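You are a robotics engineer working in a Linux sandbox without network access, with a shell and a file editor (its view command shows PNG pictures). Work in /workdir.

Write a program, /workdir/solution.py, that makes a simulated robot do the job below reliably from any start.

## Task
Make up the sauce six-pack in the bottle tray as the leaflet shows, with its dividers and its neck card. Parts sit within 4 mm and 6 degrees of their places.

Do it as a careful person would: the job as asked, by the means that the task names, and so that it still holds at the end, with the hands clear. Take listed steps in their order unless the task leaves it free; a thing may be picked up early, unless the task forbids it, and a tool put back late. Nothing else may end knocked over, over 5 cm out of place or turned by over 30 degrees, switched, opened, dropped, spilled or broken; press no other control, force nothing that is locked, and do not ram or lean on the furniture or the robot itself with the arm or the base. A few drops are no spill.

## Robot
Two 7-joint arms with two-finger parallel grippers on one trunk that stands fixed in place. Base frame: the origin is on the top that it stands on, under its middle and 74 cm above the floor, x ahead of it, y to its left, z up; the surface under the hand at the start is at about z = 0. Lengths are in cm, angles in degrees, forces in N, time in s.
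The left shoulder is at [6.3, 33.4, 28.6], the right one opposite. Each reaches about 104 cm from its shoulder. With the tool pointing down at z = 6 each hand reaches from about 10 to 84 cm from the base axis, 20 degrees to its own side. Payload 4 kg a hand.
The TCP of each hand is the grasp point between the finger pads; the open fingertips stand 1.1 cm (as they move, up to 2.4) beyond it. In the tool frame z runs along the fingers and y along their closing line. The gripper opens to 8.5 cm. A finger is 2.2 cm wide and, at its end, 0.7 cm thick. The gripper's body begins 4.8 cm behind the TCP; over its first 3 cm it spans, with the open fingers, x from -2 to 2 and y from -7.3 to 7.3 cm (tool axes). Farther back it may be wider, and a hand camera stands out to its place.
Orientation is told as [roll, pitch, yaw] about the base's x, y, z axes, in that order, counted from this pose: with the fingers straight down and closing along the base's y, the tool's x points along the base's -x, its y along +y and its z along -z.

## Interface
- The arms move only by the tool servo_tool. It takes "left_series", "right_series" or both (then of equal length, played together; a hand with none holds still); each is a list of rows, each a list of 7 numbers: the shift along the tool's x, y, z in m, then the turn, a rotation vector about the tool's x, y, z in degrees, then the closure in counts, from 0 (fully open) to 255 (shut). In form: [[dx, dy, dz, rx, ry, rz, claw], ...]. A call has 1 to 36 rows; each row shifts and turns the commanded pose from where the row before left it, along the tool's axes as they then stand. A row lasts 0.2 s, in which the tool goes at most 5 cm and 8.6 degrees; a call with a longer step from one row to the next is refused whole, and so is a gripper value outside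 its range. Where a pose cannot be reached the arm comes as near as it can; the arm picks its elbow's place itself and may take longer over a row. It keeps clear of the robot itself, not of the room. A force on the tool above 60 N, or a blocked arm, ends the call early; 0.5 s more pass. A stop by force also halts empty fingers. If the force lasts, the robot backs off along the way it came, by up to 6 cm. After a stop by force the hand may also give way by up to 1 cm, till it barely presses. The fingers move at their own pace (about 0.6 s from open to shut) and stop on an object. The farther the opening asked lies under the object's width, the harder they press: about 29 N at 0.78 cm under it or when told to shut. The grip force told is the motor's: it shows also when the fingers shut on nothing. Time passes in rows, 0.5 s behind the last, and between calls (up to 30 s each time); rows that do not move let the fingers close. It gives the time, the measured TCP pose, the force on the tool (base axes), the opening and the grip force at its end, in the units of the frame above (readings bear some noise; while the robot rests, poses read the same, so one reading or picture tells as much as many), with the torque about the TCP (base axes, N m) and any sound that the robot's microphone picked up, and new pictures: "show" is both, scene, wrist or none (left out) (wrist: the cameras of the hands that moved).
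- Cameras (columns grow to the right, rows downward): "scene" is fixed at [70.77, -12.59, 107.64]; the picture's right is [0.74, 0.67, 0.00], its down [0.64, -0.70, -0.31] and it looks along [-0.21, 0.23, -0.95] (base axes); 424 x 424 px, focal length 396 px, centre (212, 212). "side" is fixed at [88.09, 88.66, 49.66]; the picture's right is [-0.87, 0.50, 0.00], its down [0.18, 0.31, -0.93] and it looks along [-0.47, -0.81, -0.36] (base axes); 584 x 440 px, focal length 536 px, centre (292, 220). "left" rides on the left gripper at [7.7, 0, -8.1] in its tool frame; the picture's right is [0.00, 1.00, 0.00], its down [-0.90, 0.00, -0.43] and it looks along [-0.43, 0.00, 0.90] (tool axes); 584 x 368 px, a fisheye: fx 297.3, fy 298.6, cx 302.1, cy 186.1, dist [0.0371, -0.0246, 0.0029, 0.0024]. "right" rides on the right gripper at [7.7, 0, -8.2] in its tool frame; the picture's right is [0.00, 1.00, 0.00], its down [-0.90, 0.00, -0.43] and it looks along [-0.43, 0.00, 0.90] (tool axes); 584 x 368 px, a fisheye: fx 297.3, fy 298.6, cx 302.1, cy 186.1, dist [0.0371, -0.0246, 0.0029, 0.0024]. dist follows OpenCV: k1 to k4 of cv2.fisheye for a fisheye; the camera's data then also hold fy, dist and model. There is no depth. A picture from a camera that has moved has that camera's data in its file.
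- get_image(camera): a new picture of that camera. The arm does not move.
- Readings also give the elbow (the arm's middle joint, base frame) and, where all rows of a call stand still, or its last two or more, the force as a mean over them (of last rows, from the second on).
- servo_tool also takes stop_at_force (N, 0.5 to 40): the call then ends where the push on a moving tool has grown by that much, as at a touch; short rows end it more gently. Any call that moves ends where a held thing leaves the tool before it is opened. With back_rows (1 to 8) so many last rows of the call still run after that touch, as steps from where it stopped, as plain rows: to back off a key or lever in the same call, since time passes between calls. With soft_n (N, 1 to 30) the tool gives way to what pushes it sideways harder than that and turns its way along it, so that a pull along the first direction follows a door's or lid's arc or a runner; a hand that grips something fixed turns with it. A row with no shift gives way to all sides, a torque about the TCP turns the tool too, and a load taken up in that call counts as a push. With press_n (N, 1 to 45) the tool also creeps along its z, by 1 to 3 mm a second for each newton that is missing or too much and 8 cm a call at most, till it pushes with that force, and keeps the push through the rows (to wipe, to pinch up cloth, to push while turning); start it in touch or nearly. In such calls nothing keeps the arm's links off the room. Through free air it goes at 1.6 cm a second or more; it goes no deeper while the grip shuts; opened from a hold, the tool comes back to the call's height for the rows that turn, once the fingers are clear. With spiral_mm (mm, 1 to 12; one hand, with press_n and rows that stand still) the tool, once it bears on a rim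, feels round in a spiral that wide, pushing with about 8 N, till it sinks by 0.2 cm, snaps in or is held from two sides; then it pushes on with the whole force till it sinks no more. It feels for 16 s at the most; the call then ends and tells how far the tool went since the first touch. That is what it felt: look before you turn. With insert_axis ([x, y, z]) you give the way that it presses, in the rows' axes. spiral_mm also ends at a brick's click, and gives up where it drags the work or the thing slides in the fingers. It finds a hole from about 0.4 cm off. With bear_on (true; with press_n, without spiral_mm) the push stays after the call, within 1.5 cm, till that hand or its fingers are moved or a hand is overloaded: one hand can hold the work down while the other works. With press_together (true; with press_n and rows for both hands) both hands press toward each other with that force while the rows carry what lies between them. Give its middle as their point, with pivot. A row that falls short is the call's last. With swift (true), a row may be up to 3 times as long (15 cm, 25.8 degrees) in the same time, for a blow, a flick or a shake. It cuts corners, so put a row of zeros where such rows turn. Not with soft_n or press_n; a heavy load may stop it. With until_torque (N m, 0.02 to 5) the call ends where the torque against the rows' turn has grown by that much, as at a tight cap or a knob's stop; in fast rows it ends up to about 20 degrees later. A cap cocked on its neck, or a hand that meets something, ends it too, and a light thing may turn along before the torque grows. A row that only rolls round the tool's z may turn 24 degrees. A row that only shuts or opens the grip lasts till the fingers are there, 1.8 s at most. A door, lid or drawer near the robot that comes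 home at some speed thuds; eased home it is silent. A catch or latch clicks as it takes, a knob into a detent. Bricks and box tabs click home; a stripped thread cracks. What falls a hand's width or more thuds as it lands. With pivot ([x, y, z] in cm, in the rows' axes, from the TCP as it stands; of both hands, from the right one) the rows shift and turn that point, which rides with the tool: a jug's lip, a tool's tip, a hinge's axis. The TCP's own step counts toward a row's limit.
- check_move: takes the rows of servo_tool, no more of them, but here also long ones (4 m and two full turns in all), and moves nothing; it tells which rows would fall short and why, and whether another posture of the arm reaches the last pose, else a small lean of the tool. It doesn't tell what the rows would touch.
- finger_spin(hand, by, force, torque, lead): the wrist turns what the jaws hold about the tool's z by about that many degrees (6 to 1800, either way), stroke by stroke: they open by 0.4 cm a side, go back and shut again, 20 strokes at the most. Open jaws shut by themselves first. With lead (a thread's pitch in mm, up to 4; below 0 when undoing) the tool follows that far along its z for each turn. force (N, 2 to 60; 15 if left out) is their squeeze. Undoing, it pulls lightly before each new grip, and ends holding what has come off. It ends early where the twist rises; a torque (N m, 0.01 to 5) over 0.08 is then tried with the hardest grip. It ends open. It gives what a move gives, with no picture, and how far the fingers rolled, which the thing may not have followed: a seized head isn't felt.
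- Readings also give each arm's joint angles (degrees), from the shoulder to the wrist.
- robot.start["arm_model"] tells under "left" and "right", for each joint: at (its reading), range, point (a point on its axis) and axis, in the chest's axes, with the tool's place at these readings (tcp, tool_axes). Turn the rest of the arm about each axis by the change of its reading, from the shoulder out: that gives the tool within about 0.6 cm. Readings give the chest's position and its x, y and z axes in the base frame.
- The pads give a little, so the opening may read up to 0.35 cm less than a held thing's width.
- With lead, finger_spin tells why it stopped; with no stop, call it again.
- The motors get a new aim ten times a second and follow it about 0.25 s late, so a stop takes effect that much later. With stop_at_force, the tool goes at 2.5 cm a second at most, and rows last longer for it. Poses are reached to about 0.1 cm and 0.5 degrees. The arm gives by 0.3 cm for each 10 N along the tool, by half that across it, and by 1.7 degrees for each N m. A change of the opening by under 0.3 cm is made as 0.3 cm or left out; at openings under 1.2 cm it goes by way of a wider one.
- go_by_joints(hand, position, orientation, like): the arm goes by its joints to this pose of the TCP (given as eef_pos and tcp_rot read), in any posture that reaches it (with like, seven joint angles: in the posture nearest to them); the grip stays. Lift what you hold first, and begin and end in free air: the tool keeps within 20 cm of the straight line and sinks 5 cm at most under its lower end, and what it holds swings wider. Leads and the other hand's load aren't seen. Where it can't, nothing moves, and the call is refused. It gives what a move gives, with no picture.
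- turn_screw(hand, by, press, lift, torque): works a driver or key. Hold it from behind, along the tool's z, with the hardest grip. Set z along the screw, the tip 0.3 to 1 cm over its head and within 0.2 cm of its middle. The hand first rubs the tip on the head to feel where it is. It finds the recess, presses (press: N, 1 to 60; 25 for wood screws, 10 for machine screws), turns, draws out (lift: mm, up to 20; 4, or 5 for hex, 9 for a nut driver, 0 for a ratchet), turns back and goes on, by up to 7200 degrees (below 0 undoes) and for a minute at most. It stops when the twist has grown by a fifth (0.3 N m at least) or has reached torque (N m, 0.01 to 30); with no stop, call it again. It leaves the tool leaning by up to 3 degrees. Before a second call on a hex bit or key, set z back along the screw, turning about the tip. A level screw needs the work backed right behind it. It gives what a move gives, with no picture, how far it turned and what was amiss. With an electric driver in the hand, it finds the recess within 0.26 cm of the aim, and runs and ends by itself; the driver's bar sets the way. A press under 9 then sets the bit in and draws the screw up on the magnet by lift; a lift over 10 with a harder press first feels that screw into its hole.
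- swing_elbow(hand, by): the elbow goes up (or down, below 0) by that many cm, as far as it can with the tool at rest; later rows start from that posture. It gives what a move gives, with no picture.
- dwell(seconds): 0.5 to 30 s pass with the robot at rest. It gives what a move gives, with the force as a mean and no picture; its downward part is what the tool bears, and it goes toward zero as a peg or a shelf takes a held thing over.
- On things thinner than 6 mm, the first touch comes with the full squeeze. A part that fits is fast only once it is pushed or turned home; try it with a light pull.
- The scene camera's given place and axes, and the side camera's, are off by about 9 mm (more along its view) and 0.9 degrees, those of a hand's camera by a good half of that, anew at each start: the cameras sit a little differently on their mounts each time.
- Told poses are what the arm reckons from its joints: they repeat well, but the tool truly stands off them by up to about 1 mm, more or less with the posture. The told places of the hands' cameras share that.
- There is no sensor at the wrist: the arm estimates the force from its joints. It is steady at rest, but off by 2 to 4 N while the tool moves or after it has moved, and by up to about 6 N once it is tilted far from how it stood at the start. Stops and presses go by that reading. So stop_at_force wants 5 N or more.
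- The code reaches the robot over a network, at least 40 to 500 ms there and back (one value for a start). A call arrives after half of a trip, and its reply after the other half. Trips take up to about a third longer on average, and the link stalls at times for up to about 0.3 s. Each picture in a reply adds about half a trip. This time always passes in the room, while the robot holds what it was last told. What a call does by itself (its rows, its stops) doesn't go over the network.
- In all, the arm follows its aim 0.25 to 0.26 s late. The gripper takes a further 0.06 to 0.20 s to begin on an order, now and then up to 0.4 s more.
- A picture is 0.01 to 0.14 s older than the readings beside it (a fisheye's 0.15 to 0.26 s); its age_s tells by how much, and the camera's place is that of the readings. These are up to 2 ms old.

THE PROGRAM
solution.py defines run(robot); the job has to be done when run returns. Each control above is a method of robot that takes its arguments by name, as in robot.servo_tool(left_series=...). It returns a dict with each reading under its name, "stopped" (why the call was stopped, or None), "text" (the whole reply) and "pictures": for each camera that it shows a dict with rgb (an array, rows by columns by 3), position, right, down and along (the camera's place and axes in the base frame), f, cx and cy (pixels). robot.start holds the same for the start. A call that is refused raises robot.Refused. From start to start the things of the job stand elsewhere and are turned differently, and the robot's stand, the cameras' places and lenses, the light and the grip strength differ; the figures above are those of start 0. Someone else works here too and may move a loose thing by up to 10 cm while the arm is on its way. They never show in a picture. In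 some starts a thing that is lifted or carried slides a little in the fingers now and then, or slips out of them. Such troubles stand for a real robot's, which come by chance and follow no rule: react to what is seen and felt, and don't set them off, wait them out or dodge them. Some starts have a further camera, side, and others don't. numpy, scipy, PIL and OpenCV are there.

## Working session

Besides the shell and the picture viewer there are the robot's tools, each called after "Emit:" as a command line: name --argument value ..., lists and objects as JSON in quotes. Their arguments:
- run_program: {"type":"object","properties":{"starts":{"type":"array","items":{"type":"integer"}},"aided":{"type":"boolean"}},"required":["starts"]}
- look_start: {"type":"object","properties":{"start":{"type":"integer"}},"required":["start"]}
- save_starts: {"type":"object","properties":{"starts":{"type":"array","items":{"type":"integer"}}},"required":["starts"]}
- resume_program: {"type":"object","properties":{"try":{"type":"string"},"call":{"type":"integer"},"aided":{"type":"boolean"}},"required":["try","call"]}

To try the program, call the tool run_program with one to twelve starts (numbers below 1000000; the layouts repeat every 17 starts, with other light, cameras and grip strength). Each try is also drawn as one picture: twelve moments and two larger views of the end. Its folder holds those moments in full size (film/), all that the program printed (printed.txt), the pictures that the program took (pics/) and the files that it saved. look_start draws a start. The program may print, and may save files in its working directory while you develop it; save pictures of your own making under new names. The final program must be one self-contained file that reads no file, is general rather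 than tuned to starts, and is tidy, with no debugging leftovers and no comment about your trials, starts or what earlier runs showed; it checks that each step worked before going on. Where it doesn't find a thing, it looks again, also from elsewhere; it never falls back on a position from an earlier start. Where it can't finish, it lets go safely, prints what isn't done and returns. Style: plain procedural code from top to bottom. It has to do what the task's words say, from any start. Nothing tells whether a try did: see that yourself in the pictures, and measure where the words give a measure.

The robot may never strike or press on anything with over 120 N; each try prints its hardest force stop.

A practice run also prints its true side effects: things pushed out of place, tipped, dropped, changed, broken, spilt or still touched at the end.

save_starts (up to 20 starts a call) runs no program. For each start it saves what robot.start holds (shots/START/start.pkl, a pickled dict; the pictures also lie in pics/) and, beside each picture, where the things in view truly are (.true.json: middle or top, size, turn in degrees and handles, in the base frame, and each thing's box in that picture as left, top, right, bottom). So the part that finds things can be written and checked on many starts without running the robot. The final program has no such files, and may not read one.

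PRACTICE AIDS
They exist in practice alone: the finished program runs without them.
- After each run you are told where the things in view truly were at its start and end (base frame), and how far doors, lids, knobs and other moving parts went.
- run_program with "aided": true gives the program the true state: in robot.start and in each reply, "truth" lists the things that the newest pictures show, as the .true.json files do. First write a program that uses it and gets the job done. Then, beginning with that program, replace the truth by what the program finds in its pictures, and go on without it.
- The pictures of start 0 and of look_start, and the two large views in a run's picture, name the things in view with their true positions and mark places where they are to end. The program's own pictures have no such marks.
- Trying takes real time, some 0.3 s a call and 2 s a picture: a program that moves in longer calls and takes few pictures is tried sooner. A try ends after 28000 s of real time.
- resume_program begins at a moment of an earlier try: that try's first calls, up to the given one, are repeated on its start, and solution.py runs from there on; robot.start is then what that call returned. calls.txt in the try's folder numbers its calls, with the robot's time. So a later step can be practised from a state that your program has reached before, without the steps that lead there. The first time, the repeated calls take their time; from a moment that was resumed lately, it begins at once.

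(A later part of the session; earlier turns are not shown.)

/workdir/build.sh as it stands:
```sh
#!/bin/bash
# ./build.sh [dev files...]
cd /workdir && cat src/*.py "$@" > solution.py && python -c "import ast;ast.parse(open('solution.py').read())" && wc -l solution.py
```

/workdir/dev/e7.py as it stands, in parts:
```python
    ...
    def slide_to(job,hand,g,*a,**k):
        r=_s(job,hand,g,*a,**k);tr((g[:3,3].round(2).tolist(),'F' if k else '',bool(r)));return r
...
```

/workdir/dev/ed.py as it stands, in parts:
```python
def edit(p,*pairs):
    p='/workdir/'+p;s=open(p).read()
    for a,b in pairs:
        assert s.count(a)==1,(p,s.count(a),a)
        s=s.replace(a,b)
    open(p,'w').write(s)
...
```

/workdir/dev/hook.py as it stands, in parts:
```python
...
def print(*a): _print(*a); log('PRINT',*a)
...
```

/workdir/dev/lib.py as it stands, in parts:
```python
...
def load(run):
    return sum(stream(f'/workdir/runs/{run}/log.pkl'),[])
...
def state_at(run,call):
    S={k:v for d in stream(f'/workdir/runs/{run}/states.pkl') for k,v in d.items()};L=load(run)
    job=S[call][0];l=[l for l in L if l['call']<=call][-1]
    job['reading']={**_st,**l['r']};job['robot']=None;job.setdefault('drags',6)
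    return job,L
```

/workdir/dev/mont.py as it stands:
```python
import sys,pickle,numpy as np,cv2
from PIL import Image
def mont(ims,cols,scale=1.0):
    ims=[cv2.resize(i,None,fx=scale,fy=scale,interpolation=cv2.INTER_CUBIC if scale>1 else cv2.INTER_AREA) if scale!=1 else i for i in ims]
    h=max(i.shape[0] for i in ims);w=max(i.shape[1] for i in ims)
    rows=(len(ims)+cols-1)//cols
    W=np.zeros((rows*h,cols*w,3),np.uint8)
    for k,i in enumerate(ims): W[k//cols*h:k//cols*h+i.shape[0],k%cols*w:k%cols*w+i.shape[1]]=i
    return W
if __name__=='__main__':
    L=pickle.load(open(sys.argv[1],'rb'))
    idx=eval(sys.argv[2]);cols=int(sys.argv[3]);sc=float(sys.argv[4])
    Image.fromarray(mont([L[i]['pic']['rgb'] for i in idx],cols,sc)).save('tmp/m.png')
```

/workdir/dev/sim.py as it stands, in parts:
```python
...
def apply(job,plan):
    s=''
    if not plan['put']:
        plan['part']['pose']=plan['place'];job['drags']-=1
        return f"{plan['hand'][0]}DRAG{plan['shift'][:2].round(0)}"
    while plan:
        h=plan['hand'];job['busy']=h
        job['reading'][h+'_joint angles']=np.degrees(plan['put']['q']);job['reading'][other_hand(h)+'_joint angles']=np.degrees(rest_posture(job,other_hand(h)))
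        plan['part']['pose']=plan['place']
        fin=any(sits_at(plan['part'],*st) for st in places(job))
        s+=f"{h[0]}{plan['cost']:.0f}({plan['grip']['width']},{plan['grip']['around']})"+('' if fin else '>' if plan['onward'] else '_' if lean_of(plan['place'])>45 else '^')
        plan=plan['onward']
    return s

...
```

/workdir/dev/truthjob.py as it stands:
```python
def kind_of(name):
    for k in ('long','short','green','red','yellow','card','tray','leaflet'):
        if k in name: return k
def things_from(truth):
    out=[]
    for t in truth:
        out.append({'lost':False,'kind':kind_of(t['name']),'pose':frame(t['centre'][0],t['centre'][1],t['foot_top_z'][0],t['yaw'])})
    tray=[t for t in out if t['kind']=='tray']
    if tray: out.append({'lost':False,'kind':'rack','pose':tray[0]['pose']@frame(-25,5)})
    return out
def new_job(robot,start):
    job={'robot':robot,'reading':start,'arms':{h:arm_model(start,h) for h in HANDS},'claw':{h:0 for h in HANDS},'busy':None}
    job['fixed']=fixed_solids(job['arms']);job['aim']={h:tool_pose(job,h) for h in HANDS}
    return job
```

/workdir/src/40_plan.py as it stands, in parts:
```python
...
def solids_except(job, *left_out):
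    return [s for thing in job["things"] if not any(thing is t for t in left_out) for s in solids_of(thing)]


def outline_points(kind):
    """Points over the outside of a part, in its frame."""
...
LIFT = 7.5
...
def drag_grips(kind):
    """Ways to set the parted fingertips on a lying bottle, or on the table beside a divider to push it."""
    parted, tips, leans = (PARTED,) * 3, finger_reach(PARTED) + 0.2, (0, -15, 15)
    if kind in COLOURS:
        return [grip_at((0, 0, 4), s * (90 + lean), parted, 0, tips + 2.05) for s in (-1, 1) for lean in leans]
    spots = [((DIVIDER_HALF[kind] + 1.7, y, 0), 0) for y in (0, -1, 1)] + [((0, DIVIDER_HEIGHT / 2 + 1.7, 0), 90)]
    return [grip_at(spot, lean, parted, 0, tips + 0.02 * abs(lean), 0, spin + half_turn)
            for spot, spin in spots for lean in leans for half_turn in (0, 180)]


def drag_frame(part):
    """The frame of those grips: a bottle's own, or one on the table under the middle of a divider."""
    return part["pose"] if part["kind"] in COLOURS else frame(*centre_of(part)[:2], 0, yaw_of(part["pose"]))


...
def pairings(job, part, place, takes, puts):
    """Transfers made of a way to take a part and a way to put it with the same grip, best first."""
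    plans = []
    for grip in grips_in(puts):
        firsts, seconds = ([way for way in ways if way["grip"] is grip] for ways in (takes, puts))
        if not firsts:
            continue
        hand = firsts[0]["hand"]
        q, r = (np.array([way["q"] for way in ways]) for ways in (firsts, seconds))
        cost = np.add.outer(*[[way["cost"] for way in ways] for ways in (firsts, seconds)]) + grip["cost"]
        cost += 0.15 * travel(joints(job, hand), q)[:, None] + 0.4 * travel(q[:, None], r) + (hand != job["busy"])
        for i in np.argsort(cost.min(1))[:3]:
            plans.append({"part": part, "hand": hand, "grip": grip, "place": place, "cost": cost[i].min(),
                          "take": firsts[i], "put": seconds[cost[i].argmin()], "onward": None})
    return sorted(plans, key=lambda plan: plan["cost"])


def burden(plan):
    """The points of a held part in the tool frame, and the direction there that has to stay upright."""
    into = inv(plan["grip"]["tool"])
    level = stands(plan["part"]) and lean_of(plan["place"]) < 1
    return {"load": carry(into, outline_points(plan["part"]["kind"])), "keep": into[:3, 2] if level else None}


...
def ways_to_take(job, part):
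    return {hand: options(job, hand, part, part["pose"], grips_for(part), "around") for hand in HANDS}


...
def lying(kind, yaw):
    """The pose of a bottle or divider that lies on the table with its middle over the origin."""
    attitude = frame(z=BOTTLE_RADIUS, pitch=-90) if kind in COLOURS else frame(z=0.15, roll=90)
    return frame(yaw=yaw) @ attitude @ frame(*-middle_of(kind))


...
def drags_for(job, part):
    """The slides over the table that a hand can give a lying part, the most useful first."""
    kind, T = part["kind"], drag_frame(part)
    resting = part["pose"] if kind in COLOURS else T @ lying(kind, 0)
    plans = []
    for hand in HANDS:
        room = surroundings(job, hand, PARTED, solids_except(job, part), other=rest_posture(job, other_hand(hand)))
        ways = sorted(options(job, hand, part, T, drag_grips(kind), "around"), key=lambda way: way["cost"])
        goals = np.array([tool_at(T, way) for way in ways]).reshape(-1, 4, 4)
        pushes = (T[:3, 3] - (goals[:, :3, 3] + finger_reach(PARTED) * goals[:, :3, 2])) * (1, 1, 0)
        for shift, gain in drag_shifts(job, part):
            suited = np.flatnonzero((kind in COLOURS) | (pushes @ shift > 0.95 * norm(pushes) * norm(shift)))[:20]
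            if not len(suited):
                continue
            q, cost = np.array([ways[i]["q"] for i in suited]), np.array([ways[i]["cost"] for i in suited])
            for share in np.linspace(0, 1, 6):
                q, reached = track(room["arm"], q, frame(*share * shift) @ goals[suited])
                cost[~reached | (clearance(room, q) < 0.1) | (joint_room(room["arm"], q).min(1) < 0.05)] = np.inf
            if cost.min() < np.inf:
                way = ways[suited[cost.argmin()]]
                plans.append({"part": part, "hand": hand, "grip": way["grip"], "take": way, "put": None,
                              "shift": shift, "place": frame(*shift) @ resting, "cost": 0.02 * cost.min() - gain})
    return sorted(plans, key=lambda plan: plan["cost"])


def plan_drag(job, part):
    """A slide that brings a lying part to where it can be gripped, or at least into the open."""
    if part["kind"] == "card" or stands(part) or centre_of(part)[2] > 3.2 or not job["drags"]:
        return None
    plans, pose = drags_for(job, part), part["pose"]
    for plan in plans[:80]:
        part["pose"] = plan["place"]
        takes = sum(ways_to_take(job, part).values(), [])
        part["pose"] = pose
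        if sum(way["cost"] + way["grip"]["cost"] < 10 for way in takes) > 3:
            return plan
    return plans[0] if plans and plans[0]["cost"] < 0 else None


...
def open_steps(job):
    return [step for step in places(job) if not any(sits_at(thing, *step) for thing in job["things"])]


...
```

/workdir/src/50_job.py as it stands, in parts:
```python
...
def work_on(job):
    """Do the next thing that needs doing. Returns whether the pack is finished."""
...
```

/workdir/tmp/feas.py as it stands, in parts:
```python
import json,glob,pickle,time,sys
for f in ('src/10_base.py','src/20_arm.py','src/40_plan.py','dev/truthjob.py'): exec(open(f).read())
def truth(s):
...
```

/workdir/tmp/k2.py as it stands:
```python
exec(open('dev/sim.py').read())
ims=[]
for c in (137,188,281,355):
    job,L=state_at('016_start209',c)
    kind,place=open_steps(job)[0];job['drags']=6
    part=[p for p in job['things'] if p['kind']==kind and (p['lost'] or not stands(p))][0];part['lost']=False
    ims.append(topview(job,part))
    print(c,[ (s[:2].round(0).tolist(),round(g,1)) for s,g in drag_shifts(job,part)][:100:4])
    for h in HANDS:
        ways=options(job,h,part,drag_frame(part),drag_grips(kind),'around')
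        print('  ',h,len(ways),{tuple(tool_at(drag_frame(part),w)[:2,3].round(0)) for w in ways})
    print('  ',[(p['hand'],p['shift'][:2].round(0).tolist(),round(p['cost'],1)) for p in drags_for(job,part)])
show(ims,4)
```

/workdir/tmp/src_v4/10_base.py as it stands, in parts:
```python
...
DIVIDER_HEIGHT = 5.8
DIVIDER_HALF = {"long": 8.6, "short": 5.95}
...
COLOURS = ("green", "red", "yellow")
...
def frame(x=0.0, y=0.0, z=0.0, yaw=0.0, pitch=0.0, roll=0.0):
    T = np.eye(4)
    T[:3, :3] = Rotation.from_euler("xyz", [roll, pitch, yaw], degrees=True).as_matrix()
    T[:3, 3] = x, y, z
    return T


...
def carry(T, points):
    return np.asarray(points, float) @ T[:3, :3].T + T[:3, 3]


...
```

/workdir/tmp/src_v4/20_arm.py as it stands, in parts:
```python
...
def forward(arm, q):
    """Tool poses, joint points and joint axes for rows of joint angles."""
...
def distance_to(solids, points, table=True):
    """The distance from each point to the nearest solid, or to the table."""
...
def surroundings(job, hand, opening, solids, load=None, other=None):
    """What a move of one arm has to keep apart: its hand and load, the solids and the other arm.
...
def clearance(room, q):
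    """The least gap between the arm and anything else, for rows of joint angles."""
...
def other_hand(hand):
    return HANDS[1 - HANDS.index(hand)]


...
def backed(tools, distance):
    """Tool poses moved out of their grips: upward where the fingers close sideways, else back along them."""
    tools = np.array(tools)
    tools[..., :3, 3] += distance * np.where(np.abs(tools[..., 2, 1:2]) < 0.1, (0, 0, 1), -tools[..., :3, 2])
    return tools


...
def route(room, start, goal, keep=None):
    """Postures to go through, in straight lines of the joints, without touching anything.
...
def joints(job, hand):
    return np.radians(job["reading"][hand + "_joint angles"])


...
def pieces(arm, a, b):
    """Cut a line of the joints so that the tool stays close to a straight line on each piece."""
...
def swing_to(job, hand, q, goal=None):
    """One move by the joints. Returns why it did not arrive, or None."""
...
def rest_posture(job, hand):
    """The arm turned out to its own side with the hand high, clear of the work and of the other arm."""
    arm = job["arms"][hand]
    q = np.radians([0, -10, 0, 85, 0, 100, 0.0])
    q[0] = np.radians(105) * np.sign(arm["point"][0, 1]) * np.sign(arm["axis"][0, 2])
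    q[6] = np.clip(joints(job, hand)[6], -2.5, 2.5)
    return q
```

View /workdir/tmp/m.png

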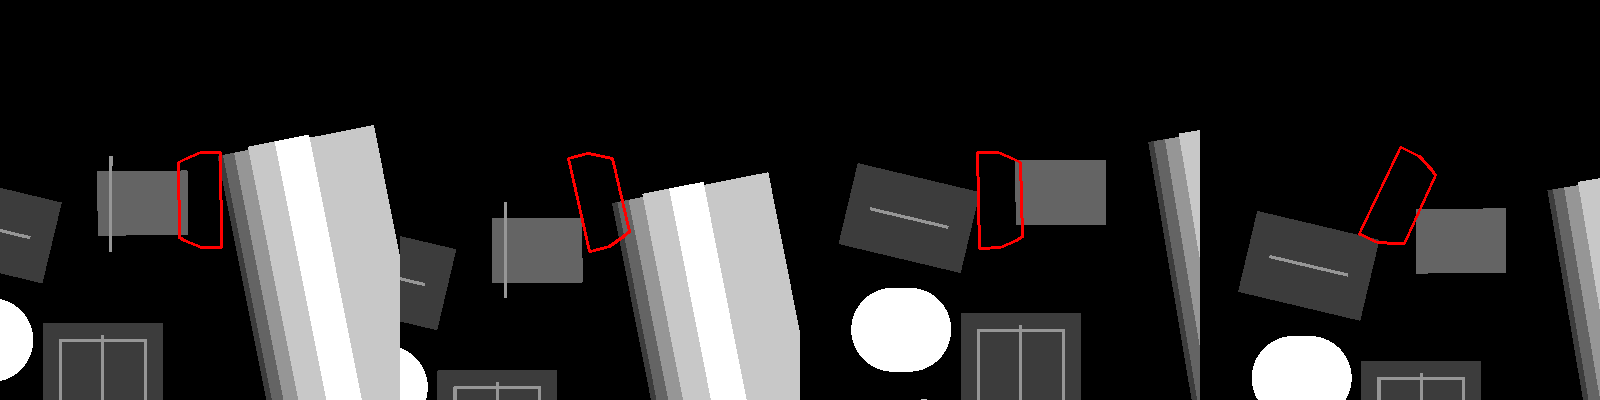

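```bash
cd /workdir && export OMP_NUM_THREADS=1; python - <<'E'
import sys;sys.path.insert(0,'dev')
from ed import *
edit('src/40_plan.py',('''    spots = [((DIVIDER_HALF[kind] + 1.7, y, 0), 0) for y in (0, -1, 1)] + [((0, DIVIDER_HEIGHT / 2 + 1.7, 0), 90)]
''','''    spots = [((DIVIDER_HALF[kind] + gap, y, 0), spin) for y in (0, -1, 1) for gap, spin in ((1.7, 0), (2.9, 90))]
    spots += [((0, DIVIDER_HEIGHT / 2 + 1.7, 0), 90), ((0, DIVIDER_HEIGHT / 2 + 2.9, 0), 0)]
'''),
('''    resting = part["pose"] if kind in COLOURS else T @ lying(kind, 0)
    plans = []
''','''    plans = []
'''),
('''"shift": shift, "place": frame(*shift) @ resting, "cost": 0.02 * cost.min() - gain})''','''"shift": shift, "cost": 0.02 * cost.min() - gain})'''),
('''        part["pose"] = plan["place"]
        takes = sum(ways_to_take(job, part).values(), [])''','''        part["pose"] = dragged(job, part, plan["shift"])
        takes = sum(ways_to_take(job, part).values(), [])'''),
('''def plan_drag(job, part):''','''def dragged(job, part, shift):
    """The pose of a part after a slide. A divider falls flat where there is room for that."""
    if part["kind"] in DIVIDER_HALF:
        flat = frame(*shift) @ drag_frame(part) @ lying(part["kind"], 0)
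        if distance_to(solids_except(job, part), carry(flat, outline_points(part["kind"])), table=False).min() > 0:
            return flat
    return frame(*shift) @ part["pose"]


def plan_drag(job, part):'''))
edit('src/50_job.py',('''        part["pose"] = plan["place"]
    slide_to(job, hand, backed(job["aim"][hand], LIFT))''','''        part["pose"] = dragged(job, part, plan["shift"])
    slide_to(job, hand, backed(job["aim"][hand], LIFT))'''))
edit('dev/sim.py',("plan['part']['pose']=plan['place'];job['drags']","plan['part']['pose']=dragged(job,plan['part'],plan['shift']);job['drags']"))
E
python tmp/k2.py | sed 's/np.float64//g' | grep -v "^[0-9]"; ls dev; cat dev/e7.py; head -c 600 runs/016_start209/calls.txt; sed -n 134,141p runs/016_start209/calls.txt | cut -c1-200
```

```text
   left 301 {((30.0), (59.0)), ((33.0), (42.0)), ((31.0), (59.0)), ((31.0), (43.0)), ((32.0), (59.0)), ((32.0), (43.0)), ((31.0), (58.0)), ((31.0), (42.0)), ((32.0), (42.0)), ((31.0), (57.0)), ((33.0), (59.0)), ((33.0), (43.0))}
   right 42 {((32.0), (42.0)), ((33.0), (42.0)), ((31.0), (42.0))}
   [('left', [-0.0, 16.0], (-6.1)), ('left', [0.0, -16.0], (-4.3)), ('left', [0.0, -10.0], (-2.6)), ('left', [-0.0, 10.0], (-2.0)), ('left', [-1.0, 6.0], (-1.8)), ('left', [-1.0, -6.0], (-1.7)), ('left', [0.0, -6.0], (-1.6)), ('left', [-1.0, -3.0], (-1.1)), ('left', [3.0, -16.0], (-1.0)), ('left', [-1.0, 3.0], (-1.0)), ('left', [-1.0, -3.0], (-1.0)), ('left', [-0.0, 6.0], (-0.9)), ('left', [2.0, -10.0], (-0.8)), ('left', [-1.0, 3.0], (-0.7)), ('left', [0.0, -3.0], (-0.5)), ('left', [1.0, -6.0], (-0.5)), ('left', [-0.0, 3.0], (-0.2)), ('left', [1.0, -3.0], (-0.0))]
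   left 243 {((33.0), (65.0)), ((31.0), (65.0)), ((29.0), (65.0)), ((32.0), (65.0)), ((30.0), (65.0)), ((35.0), (48.0)), ((30.0), (64.0)), ((31.0), (64.0)), ((34.0), (47.0)), ((32.0), (64.0)), ((30.0), (63.0)), ((31.0), (63.0)), ((32.0), (63.0))}
   right 0 set()
   [('left', [-2.0, 10.0], (-5.2)), ('left', [-4.0, 16.0], (-4.9)), ('left', [-2.0, 6.0], (-2.8)), ('left', [-1.0, 6.0], (-2.4)), ('left', [-1.0, 3.0], (-0.8)), ('left', [-1.0, 3.0], (-0.7)), ('left', [1.0, -16.0], (-0.6)), ('left', [-0.0, 3.0], (-0.3)), ('left', [-0.0, -3.0], (1.0)), ('left', [0.0, -3.0], (1.0)), ('left', [1.0, -3.0], (1.1)), ('left', [0.0, -10.0], (1.2)), ('left', [-1.0, -6.0], (1.6)), ('left', [0.0, -6.0], (1.6)), ('left', [1.0, -6.0], (1.8)), ('left', [2.0, -10.0], (1.9)), ('left', [4.0, -16.0], (2.2))]
   left 177 {((16.0), (58.0)), ((17.0), (58.0)), ((18.0), (58.0)), ((16.0), (57.0)), ((19.0), (58.0)), ((17.0), (57.0)), ((18.0), (57.0))}
   right 0 set()
   [('left', [1.0, -6.0], (-1.0)), ('left', [1.0, -3.0], (-0.7)), ('left', [1.0, -3.0], (-0.6)), ('left', [0.0, -6.0], (-0.4)), ('left', [0.0, -3.0], (-0.2)), ('left', [-1.0, -6.0], (0.2)), ('left', [-0.0, -3.0], (0.2)), ('left', [-1.0, -3.0], (0.4)), ('left', [-2.0, -6.0], (0.5))]
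   left 243 {((22.0), (63.0)), ((23.0), (62.0)), ((12.0), (58.0)), ((22.0), (62.0)), ((20.0), (64.0)), ((21.0), (63.0)), ((13.0), (57.0)), ((14.0), (57.0)), ((20.0), (63.0)), ((21.0), (62.0))}
   right 0 set()
   [('left', [-2.0, -2.0], (0.8)), ('left', [-2.0, -2.0], (1.0)), ('left', [-1.0, -3.0], (1.2)), ('left', [-1.0, -3.0], (1.4)), ('left', [-4.0, -4.0], (1.5)), ('left', [-0.0, -3.0], (1.5)), ('left', [3.0, -1.0], (1.6)), ('left', [-3.0, -5.0], (1.7)), ('left', [-3.0, -5.0], (1.8)), ('left', [-2.0, -6.0], (2.0)), ('left', [-1.0, -6.0], (2.2)), ('left', [-7.0, -7.0], (2.5))]
aided.py
base.py
cam.py
e1.py
e2.py
e3.py
e4.py
e5.py
e6.py
e7.py
ed.py
hook.py
inject.py
kin.py
lib.py
mont.py
sim.py
sum.py
truthjob.py

np.set_printoptions(precision=2,suppress=True,linewidth=200)
def run(robot):
    start = robot.start
    job = {"robot": robot, "reading": start, "arms": {}, "claw": dict.fromkeys(HANDS, 255)}
    job["aim"] = {hand: tool_pose(job, hand) for hand in HANDS}
    def tr(tag):
        t=robot.get_image(camera='left')['truth']
        y=min([x for x in t if 'yellow' in x['name']],key=lambda x:norm(np.array(x['centre'])-job['aim']['left'][:3,3]))
        print(tag,y['centre'],y['tilt'],y['foot_top_z'],job['reading']['left_eef_pos'],job['reading']['left_ft_force'],job['reading']['left_opening']);return t
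    import pickle
    S=pickle.load(open('/workdir/runs/013_start111/states.pkl','rb'));st=S[333][0];plan=st['held']['left']
    goal=tool_at(plan['place'],plan['put'])@nudge([-0.07,-0.06,0,0,0,-0.05]);print('goal',goal[:3,3],plan['grip']['cost'])
    global slide_to
    _s=slide_to
    def slide_to(job,hand,g,*a,**k):
        r=_s(job,hand,g,*a,**k);tr((g[:3,3].round(2).tolist(),'F' if k else '',bool(r)));return r
    lower(job,plan,goal,FEELS[:4])
1 3.1 s go_by_joints
2 3.5 s get_image
3 6.4 s go_by_joints
4 6.8 s get_image
5 9.9 s go_by_joints
6 14.5 s go_by_joints
7 15.0 s get_image
8 17.5 s go_by_joints
9 17.9 s get_image
10 21.8 s go_by_joints
11 22.2 s get_image
12 24.9 s go_by_joints
13 25.4 s get_image
14 31.6 s go_by_joints
15 31.7 s get_image
16 31.9 s get_image
17 43.5 s go_by_joints
18 46.6 s go_by_joints
19 49.6 s go_by_joints
20 50.0 s get_image
21 55.4 s go_by_joints
22 55.8 s get_image
23 62.1 s go_by_joints
24 62.5 s get_image
25 67.4 s go_by_joints
26 67.8 s get_image
27 70.8 s go_by_joints
28 73.7 s go_by_joints
29 78.134 444.1 s go_by_joints
135 444.7 s get_image
136 445.2 s get_image
137 445.7 s get_image
138 454.0 s servo_tool
139 469.1 s go_by_joints
140 469.7 s get_image
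141 470.2 s get_image
```

```bash
cd /workdir && cat > dev/resume.py <<'E'


# ================================================================ practice only: go on from a logged state
def _stream(p):
    f=open(p,'rb')
    while True:
        try: yield pickle.load(f)
        except (EOFError,pickle.UnpicklingError): return
def _job_from(robot,run,call):
    job={k:v for d in _stream(f'/workdir/runs/{run}/states.pkl') for k,v in d.items()}[call][0]
    job['robot']=robot;job['reading']=robot.start;_N[0]=call;_J['job']=job
    job['reading']=robot.dwell(seconds=0.5)
    return job
def _steps(job,left):
    for _ in range(40):
        try:
            if work_on(job) or (len(open_steps(job))<=left and not any(t['lost'] for t in job['things'])): return
        except Trouble as e: print('Trouble',e)
E
cat > dev/x1.py <<'E'
def _run(robot):
    job=_job_from(robot,'016_start209',137);job['drags']=6
    _steps(job,len(open_steps(job))-1)
E
./build.sh dev/hook.py dev/resume.py dev/x1.py
```

```text
2095 solution.py
```

Emit:
resume_program --try "016_start209" --call 137 --aided true

```text
start 209: the program ran to its end; ended at 586 s after 62 calls; force stops 0; side effects: none; picture: runs/017_start209/film.png
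truly, at the start (base frame, cm): long divider middle [29.0, 50.0, 3.5], turned -90.0 degrees; short divider middle [21.0, 50.0, 3.5], turned -90.0 degrees; short divider middle [25.0, 50.0, 3.5], turned -90.0 degrees; red sauce bottle middle [41.0, -4.1, 6.5], turned -131.0 degrees; red sauce bottle middle [25.2, -16.4, 6.5], turned -119.0 degrees; green sauce bottle middle [10.7, 11.4, 6.5], turned 173.0 degrees; green sauce bottle middle [7.9, 21.9, 6.5], turned -137.0 degrees; yellow sauce bottle middle [25.2, -8.0, 6.5], turned -39.0 degrees; yellow sauce bottle middle [27.7, 3.9, 6.5], turned -168.0 degrees; neck card middle [6.0, 46.9, 3.2], turned -13.0 degrees; six-pack leaflet middle [47.2, 37.0, 13.3], turned -76.0 degrees; bottle tray middle [20.0, 25.0, 2.6], turned -90.0 degrees
truly, at the end (base frame, cm): long divider middle [20.0, 25.0, 3.2], turned 90.0 degrees; short divider middle [21.0, 50.0, 3.5], turned -90.0 degrees; short divider middle [20.1, 22.4, 3.2], turned 0.0 degrees; red sauce bottle middle [41.0, -4.1, 6.5], turned -131.0 degrees; red sauce bottle middle [25.2, -16.4, 6.5], turned -119.0 degrees; green sauce bottle middle [10.7, 11.4, 6.5], turned 173.0 degrees; green sauce bottle middle [7.9, 21.9, 6.5], turned -137.0 degrees; yellow sauce bottle middle [25.2, -8.0, 6.5], turned -39.0 degrees; yellow sauce bottle middle [27.7, 3.9, 6.5], turned -168.0 degrees; neck card middle [6.0, 46.9, 3.2], turned -13.0 degrees; bottle tray middle [20.0, 25.0, 2.6], turned -90.0 degrees; six-pack leaflet middle [48.2, 36.8, 13.3], turned -79.0 degrees
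t 585.4 calls 199 cpu 13 MB 177
```

```bash
cd /workdir && cut -c1-200 runs/017_start209/log.txt | grep -v "fitted" | head -60
```

```text
[ 446.9 c138] plan_step ======== short
[ 446.9 c138] plan_step -> DRAG left [-0.09 16.    0.  ] short at [32.16 50.44  1.44] yaw 90.3 lean 118 err [0.06 0.04 0.04] dyaw 0.3 tilt 116 (1.4s)
[ 449.5 c139] set_grip -> ('left', 3.0, 3.03) (0.0s)
[ 468.4 c146] approach -> (True, 'short at [32.18 50.59  1.54] yaw 90.0 lean 118 err [0.08 0.19 0.14] dyaw 0.0 tilt 116') (0.7s)
[ 469.4 c148]   stopped servo_tool stopped in row 9 (left hand): the force on the tool changed by as much as was asked; the commanded pose now lies on the row's line, as far along as th
[ 484.4 c151] drag -> short LOST at [32.09 66.59  0.15] yaw 90.0 lean 90 err [ 0.69  0.89 -0.05] dyaw -5.0 tilt 90 (0.0s)
[ 486.7 c153] find_again short LOST at [32.09 66.59  0.15] yaw 90.0 lean 90 err [ 0.69  0.89 -0.05] dyaw -5.0 tilt 90
[ 504.7 c163] locate -> (True, [4, 5, 6, 7, 8, 9]) (2.0s)
[ 504.7 c163] find_again -> short at [31.33 65.9   0.15] yaw 94.9 lean 90 err [-0.07  0.2  -0.05] dyaw -0.1 tilt 90 (4.0s)
[ 504.7 c163] plan_step ======== short
[ 504.7 c163] plan_step -> left cost 11.3 grip 5.8,7.2 lean 90 to [ 50. -15.  13.] lean 45 | short at [31.33 65.9   0.15] yaw 94.9 lean 90 err [-0.07  0.2  -0.05] dyaw -0.1 tilt 90 ONWARD right cost 9
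[ 513.6 c164] set_grip -> ('left', 7.2, 7.17) (0.0s)
[ 525.4 c171] approach -> (True, 'short at [31.31 65.89  0.15] yaw 94.9 lean 90 err [-0.09  0.19 -0.05] dyaw -0.1 tilt 90') (0.5s)
[ 531.6 c174] set_grip -> ('left', 0, 5.76) (0.0s)
[ 533.1 c175] take -> 5.76 (0.0s)
[ 545.9 c179] set_grip -> ('right', 2.6, 2.64) (0.0s)
[ 558.1 c184] set_grip -> ('right', 0, 0.27) (0.0s)
[ 559.9 c185] set_grip -> ('left', 7.2, 7.29) (0.0s)
[ 570.2 c190] take -> 0.27 (0.2s)
[ 576.5 c193] aim_at_tray -> [-0.07  0.02  0.   -0.    0.   -0.02] (0.0s)
[ 581.5 c195] lower -> (True, array([ 0.02,  0.  , -0.  ,  0.1 ,  0.1 ,  0.12]), [-0.9, 1.3, 1.2]) (0.0s)
[ 582.5 c196] set_grip -> ('right', 1.5, 1.47) (0.0s)
[ 585.4 c199]     evidence [18.6  0. ]
[ 585.4 c199] sits_right -> (True, 15, 'short at [19.96 22.33  3.2 ] yaw -180.0 lean 0 err [-0.14 -0.07 -0.  ] dyaw 0.0 tilt 0') (0.1s)
```

View /workdir/runs/017_start209/film.png

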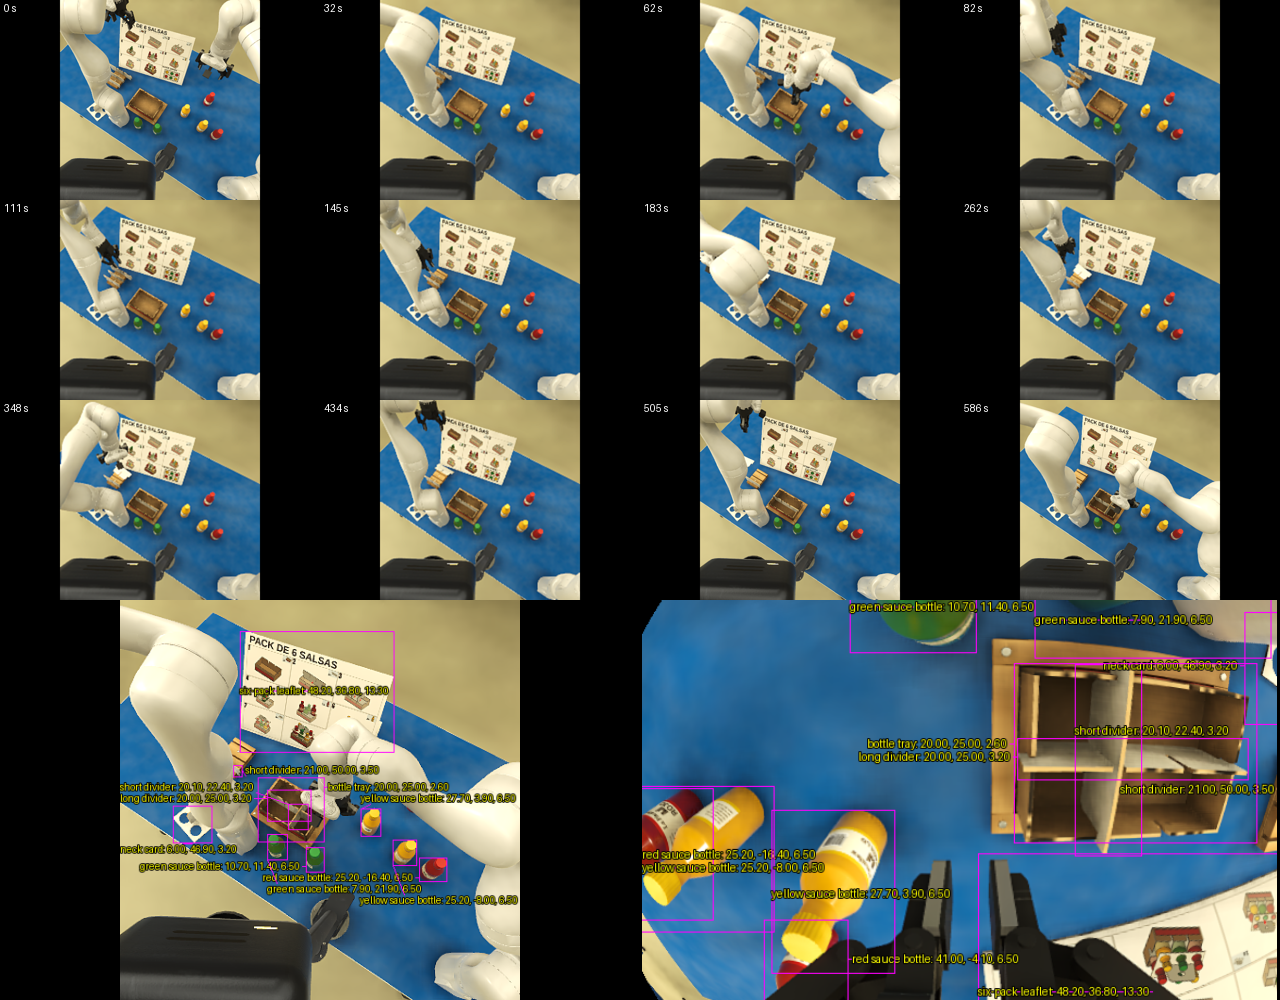

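```bash
cd /workdir && export OMP_NUM_THREADS=1; python - <<'E'
exec(open('dev/lib.py').read())
for run in ('017_start209','016_start209'):
    last=None
    for l in load(run):
        t=[(x['centre'],x['yaw']) for x in l['truth'] or [] if 'leaflet' in x['name']]
        if t and t!=last: print(run,l['call'],l['tag'],t);last=t
E
sed -n 128,150p runs/016_start204/log.txt | cut -c1-260 | grep -v fitted; sed -n 392,404p runs/016_start209/log.txt | cut -c1-260| grep -v fitted; sed -n 183,187p runs/016_start204/calls.txt; ls runs/016_start204
```

```text
017_start209 141 approach [([48.2, 36.8, 13.3], -79.0)]
016_start209 0 survey [([47.2, 37.0, 13.3], -76.0)]
016_start209 129 find_again [([48.2, 36.8, 13.3], -79.0)]
016_start209 204 find_again [([49.0, 36.8, 13.3], -81.0)]
[ 508.2 c168] locate -> (True, [56, 57, 58, 59, 60, 61]) (2.3s)
[ 508.2 c168] find_again -> short at [44.25 -2.29  5.67] yaw -67.2 lean 89 err [-0.05 -0.09  0.07] dyaw -0.2 tilt 89 (5.4s)
[ 508.2 c168] plan_step ======== short
[ 508.2 c168] plan_step -> left cost 11.2 grip 5.8,7.4 lean 90 to [ 40. -15.  13.] lean 45 | short at [44.25 -2.29  5.67] yaw -67.2 lean 89 err [-0.05 -0.09  0.07] dyaw -0.2 tilt 89 ONWARD right cost 8.6 grip 0.3,2.6 lean 0 to [39.95  7.61  0.3 ] lean 0 | shor
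[ 548.7 c179] approach -> (True, 'short at [44.22 -2.32  5.58] yaw -67.3 lean 90 err [-0.08 -0.12 -0.02] dyaw -0.3 tilt 89') (1.0s)
[ 558.5 c183] take -> 5.76 (0.0s)
[ 561.6 c185] REFUSED go_by_joints it found no way there; nothing moved
[ 561.6 c185] PRINT Trouble: the left arm did not arrive (refused: it found no way there; nothing moved).
[ 561.6 c185] free_hands 
[ 564.0 c186] put_back 
[ 571.9 c189] lower -> (True, array([-0.04, -0.05,  0.  , -0.15, -0.21, -0.06]), [1.2, 0.3, 3.0]) (0.0s)
[ 578.3 c193] find_again short LOST at [44.22 -2.32  5.58] yaw -67.3 lean 90 err [ 0.02 -0.12 -0.02] dyaw 0.7 tilt 89
[1131.4 c379] locate -> (True, [135, 136, 137, 138, 139, 140]) (2.3s)
[1131.4 c379] find_again -> short at [17.29 55.17  1.17] yaw -115.9 lean 109 err [-0.01  0.07 -0.03] dyaw 0.1 tilt 111 (5.0s)
[1131.4 c379] plan_step ======== short
[1131.4 c379] plan_step -> left cost 9.3 grip 0.3,3.0 lean 30 to [ 10. -15.   0.] lean 0 | card at [ 5.92 46.95  3.2 ] yaw 166.7 lean 0 err [-0.08  0.05 -0.  ] dyaw -0.3 tilt 0 (4.5s)
[1151.9 c384] approach -> (True, 'card at [ 5.65 46.83  3.2 ] yaw 166.9 lean 0 err [-0.35 -0.07 -0.  ] dyaw -0.1 tilt 0') (0.7s)
[1161.9 c388] take -> 0.27 (0.0s)
[1177.1 c391] REFUSED go_by_joints it found no way there; nothing moved
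[1177.1 c391] PRINT Trouble: the left arm did not arrive (refused: it found no way there; nothing moved).
[1177.1 c391] free_hands 
[1178.8 c392] put_back 
[1192.7 c396] lower -> (True, array([ 0.08, -0.  , -0.08,  0.03,  0.5 ,  0.12]), [0.7, 1.0, 3.2]) (0.0s)
[1198.4 c400] find_again card LOST at [ 5.65 46.83  3.2 ] yaw 166.9 lean 0 err [-0.45  0.03 -0.1 ] dyaw -0.1 tilt 2
183 558.5 s servo_tool
184 561.6 s go_by_joints
185 564.0 s dwell
186 566.5 s go_by_joints
187 567.7 s servo_tool
calls.txt
film
film.png
log.pkl
log.txt
pics
printed.txt
solution.py
states.pkl
```

```bash
cd /workdir && export OMP_NUM_THREADS=1; python - <<'E'
exec(open('dev/sim.py').read())
for run,c in (('016_start204',185),('016_start209',391),('016_start209',422)):
    job,L=state_at(run,c)
    h,plan=list(job['held'].items())[0]
    arm=job['arms'][h]
    print(run,c,h,'aim',job['aim'][h][:3,3],job['aim'][h][:3,2])
    q0,q1=plan['take']['q'],plan['put']['q']
    print(' take',np.degrees(q0).round(),'\n put ',np.degrees(q1).round(),forward(arm,q1[None])[0][0][:3,3])
    held=burden(plan)
    room=surroundings(job,h,plan['grip']['width'],solids_except(job,plan['part']),held['load'],rest_posture(job,other_hand(h)))
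    way=route(room,q0,q1,held['keep']);a=q0
    for via in way:
        for q in pieces(arm,a,via):
            qs=np.linspace(a,q,11);T=forward(arm,qs)[0]
            own=surroundings(job,h,plan['grip']['width'],[],None,rest_posture(job,other_hand(h)))
            print('   ->',np.degrees(q).round(),T[-1,:3,3],'own gaps',clearance(own,qs).round(1),'z',T[:,2,3].round());a=q
print(np.degrees(arm['range']))
E
```

```text
016_start204 185 left aim [53.79 -1.81 18.61] [ 0.37  0.08 -0.93]
 take [47. 49. -0. 65.  5. 76. 19.] 
 put  [ 42.  34.   0. 112.  91. -32.  37.] [ 36.55 -16.41  15.69]
   -> [46. 36. -1. 84. 26. 52. 24.] [53.8  -1.66 18.78] own gaps [10.1 10.2 10.3 10.5 10.6 10.7 10.9 11.  11.1 11.3 11.4] z [13. 14. 14. 15. 15. 16. 16. 17. 17. 18. 19.]
   -> [ 42.  34.   0. 112.  91. -32.  37.] [ 36.55 -16.41  15.69] own gaps [11.4 11.4 11.4 11.4 11.5 11.5 11.5 11.5 11.5 11.6 11.6] z [19. 19. 19. 19. 19. 19. 19. 18. 17. 16. 16.]
016_start209 391 left aim [33.07  2.59 30.81] [ 0.28 -0.51 -0.81]
 take [-164.   20.  -36.  136.   -9.   51.  148.] 
 put  [ 38.  34. -61. 129. -87. -27.  99.] [ 10.   -12.    14.24]
   -> [-90.  -0. -38. 117. -39.  67. 125.] [37.61 43.75 31.03] own gaps [ 4.2  5.4  6.6  8.   9.4 10.9 12.4 13.8 13.9 13.9 13.9] z [14. 15. 17. 18. 19. 21. 23. 25. 27. 29. 31.]
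   -> [-24. -10. -53. 122. -43.  39.  71.] [32.97  2.41 31.01] own gaps [13.9 13.9 13.9 13.9 13.8 13.8 13.8 13.7 13.4 13.3 13.4] z [31. 31. 31. 31. 31. 31. 31. 31. 31. 31. 31.]
   -> [ 38.  34. -61. 129. -87. -27.  99.] [ 10.   -12.    14.24] own gaps [13.4 13.8 13.9 13.9 13.8 13.6 13.3 12.1 10.1  9.5  6.4] z [31. 31. 31. 31. 30. 28. 26. 24. 21. 17. 14.]
016_start209 422 left aim [32.99  2.53 30.86] [ 0.28 -0.51 -0.81]
 take [-164.   20.  -36.  136.   -9.   51.  148.] 
 put  [ 38.  34. -61. 129. -87. -27.  99.] [ 10.   -12.    14.24]
   -> [-90.  -0. -38. 117. -39.  67. 125.] [37.61 43.69 31.02] own gaps [ 4.2  5.4  6.6  8.   9.4 10.9 12.4 13.8 13.9 13.9 13.9] z [14. 15. 17. 18. 19. 21. 23. 25. 27. 29. 31.]
   -> [-24. -10. -53. 122. -43.  39.  71.] [32.94  2.39 31.01] own gaps [13.9 13.9 13.9 13.9 13.8 13.8 13.8 13.7 13.4 13.3 13.4] z [31. 31. 31. 31. 31. 31. 31. 31. 31. 31. 31.]
   -> [ 38.  34. -61. 129. -87. -27.  99.] [ 10.   -12.    14.24] own gaps [13.4 13.8 13.9 13.9 13.8 13.6 13.3 12.1 10.1  9.5  6.4] z [31. 31. 31. 31. 30. 28. 26. 24. 21. 17. 14.]
[[-175.  175.]
 [-126.  126.]
 [-175.  175.]
 [   2.  145.]
 [-175.  175.]
 [-117.  117.]
 [-175.  175.]]
```

```bash
cd /workdir && cat > dev/x1.py <<'E'
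def _run(robot):
    job={k:v for d in _stream('/workdir/runs/016_start204/states.pkl') for k,v in d.items()}[185][0]
    job['robot']=robot;job['reading']=robot.start;_J['job']=job
    h,plan=list(job['held'].items())[0];a=joints(job,h);b=plan['put']['q']
    print('at',np.degrees(a).round(),'want',np.degrees(b).round())
    print('direct',swing_to(job,h,b),np.degrees(joints(job,h)).round())
    for s in (.25,.5,.75,1):
        print(s,swing_to(job,h,a+s*(b-a)),np.degrees(joints(job,h)).round(),np.degrees(a+s*(b-a)).round())
    print('back',swing_to(job,h,a),np.degrees(joints(job,h)).round())
    for s in (.5,1):
        print(s,swing_to(job,h,a+s*(b-a)),np.degrees(joints(job,h)).round(),np.degrees(a+s*(b-a)).round())
E
./build.sh dev/hook.py dev/resume.py dev/x1.py
```

```text
2103 solution.py
```

Emit:
resume_program --try "016_start204" --call 184 --aided true

```text
start 204: the program ran to its end; ended at 573 s after 8 calls; force stops 0; side effects: sauce short1 is still touched; picture: runs/018_start204/film.png
truly, at the start (base frame, cm): long divider middle [31.0, -20.0, 3.5], turned 90.0 degrees; short divider middle [39.0, -20.0, 3.5], turned 90.0 degrees; short divider middle [35.0, -20.0, 3.5], turned 90.0 degrees; red sauce bottle middle [41.4, 20.8, 6.5], turned -20.0 degrees; red sauce bottle middle [58.2, 26.0, 6.5], turned -12.0 degrees; green sauce bottle middle [26.8, 43.4, 6.5], turned -167.0 degrees; green sauce bottle middle [33.4, 29.6, 6.5], turned 26.0 degrees; yellow sauce bottle middle [56.0, -2.1, 6.5], turned 148.0 degrees; yellow sauce bottle middle [48.3, 37.5, 6.5], turned -34.0 degrees; neck card middle [52.5, -20.0, 3.2], turned -161.0 degrees; six-pack leaflet middle [18.2, 1.0, 13.3], turned 92.0 degrees;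 bottle tray middle [40.0, 5.0, 2.6], turned 90.0 degrees
truly, at the end (base frame, cm): long divider middle [39.9, 5.0, 3.2], turned 90.0 degrees; short divider middle [40.0, 2.3, 3.2], turned -180.0 degrees; short divider middle [40.2, -17.2, 15.1], turned 0.0 degrees; red sauce bottle middle [41.4, 20.8, 6.5], turned -20.0 degrees; red sauce bottle middle [58.2, 26.0, 6.5], turned -12.0 degrees; green sauce bottle middle [26.8, 43.4, 6.5], turned -167.0 degrees; green sauce bottle middle [33.4, 29.6, 6.5], turned 26.0 degrees; yellow sauce bottle middle [56.0, -2.1, 6.5], turned 148.0 degrees; yellow sauce bottle middle [48.3, 37.5, 6.5], turned -34.0 degrees; neck card middle [52.5, -20.0, 3.2], turned -161.0 degrees; bottle tray middle [40.0, 5.0, 2.6], turned 90.0 degrees; six-pack leaflet middle [18.2, 1.0, 13.3], turned 92.0 degrees
at [44. 36. -2. 83. 26. 52. 24.] want [ 42.  34.   0. 112.  91. -32.  37.]
direct refused: it found no way there; nothing moved [44. 36. -2. 83. 26. 52. 24.]
0.25 None [44. 35. -1. 90. 42. 30. 28.] [44. 36. -2. 90. 42. 31. 27.]
0.5 None [43. 35. -1. 97. 58. 10. 31.] [43. 35. -1. 97. 59. 10. 30.]
0.75 None [ 44.  34.   2. 105.  74. -12.  33.] [ 43.  34.  -1. 105.  75. -11.  34.]
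1 None [ 40.  34.  -3. 112.  92. -31.  37.] [ 42.  34.   0. 112.  91. -32.  37.]
back refused: it found no way there; nothing moved [ 40.  34.  -3. 112.  92. -31.  37.]
0.5 refused: it found no way there; nothing moved [ 40.  34.  -3. 112.  92. -31.  37.] [43. 35. -1. 97. 59. 10. 30.]
1 None [ 40.  34.  -3. 112.  92. -30.  37.] [ 42.  34.   0. 112.  91. -32.  37.]
t 572.4 calls 8 cpu 1 MB 84
```

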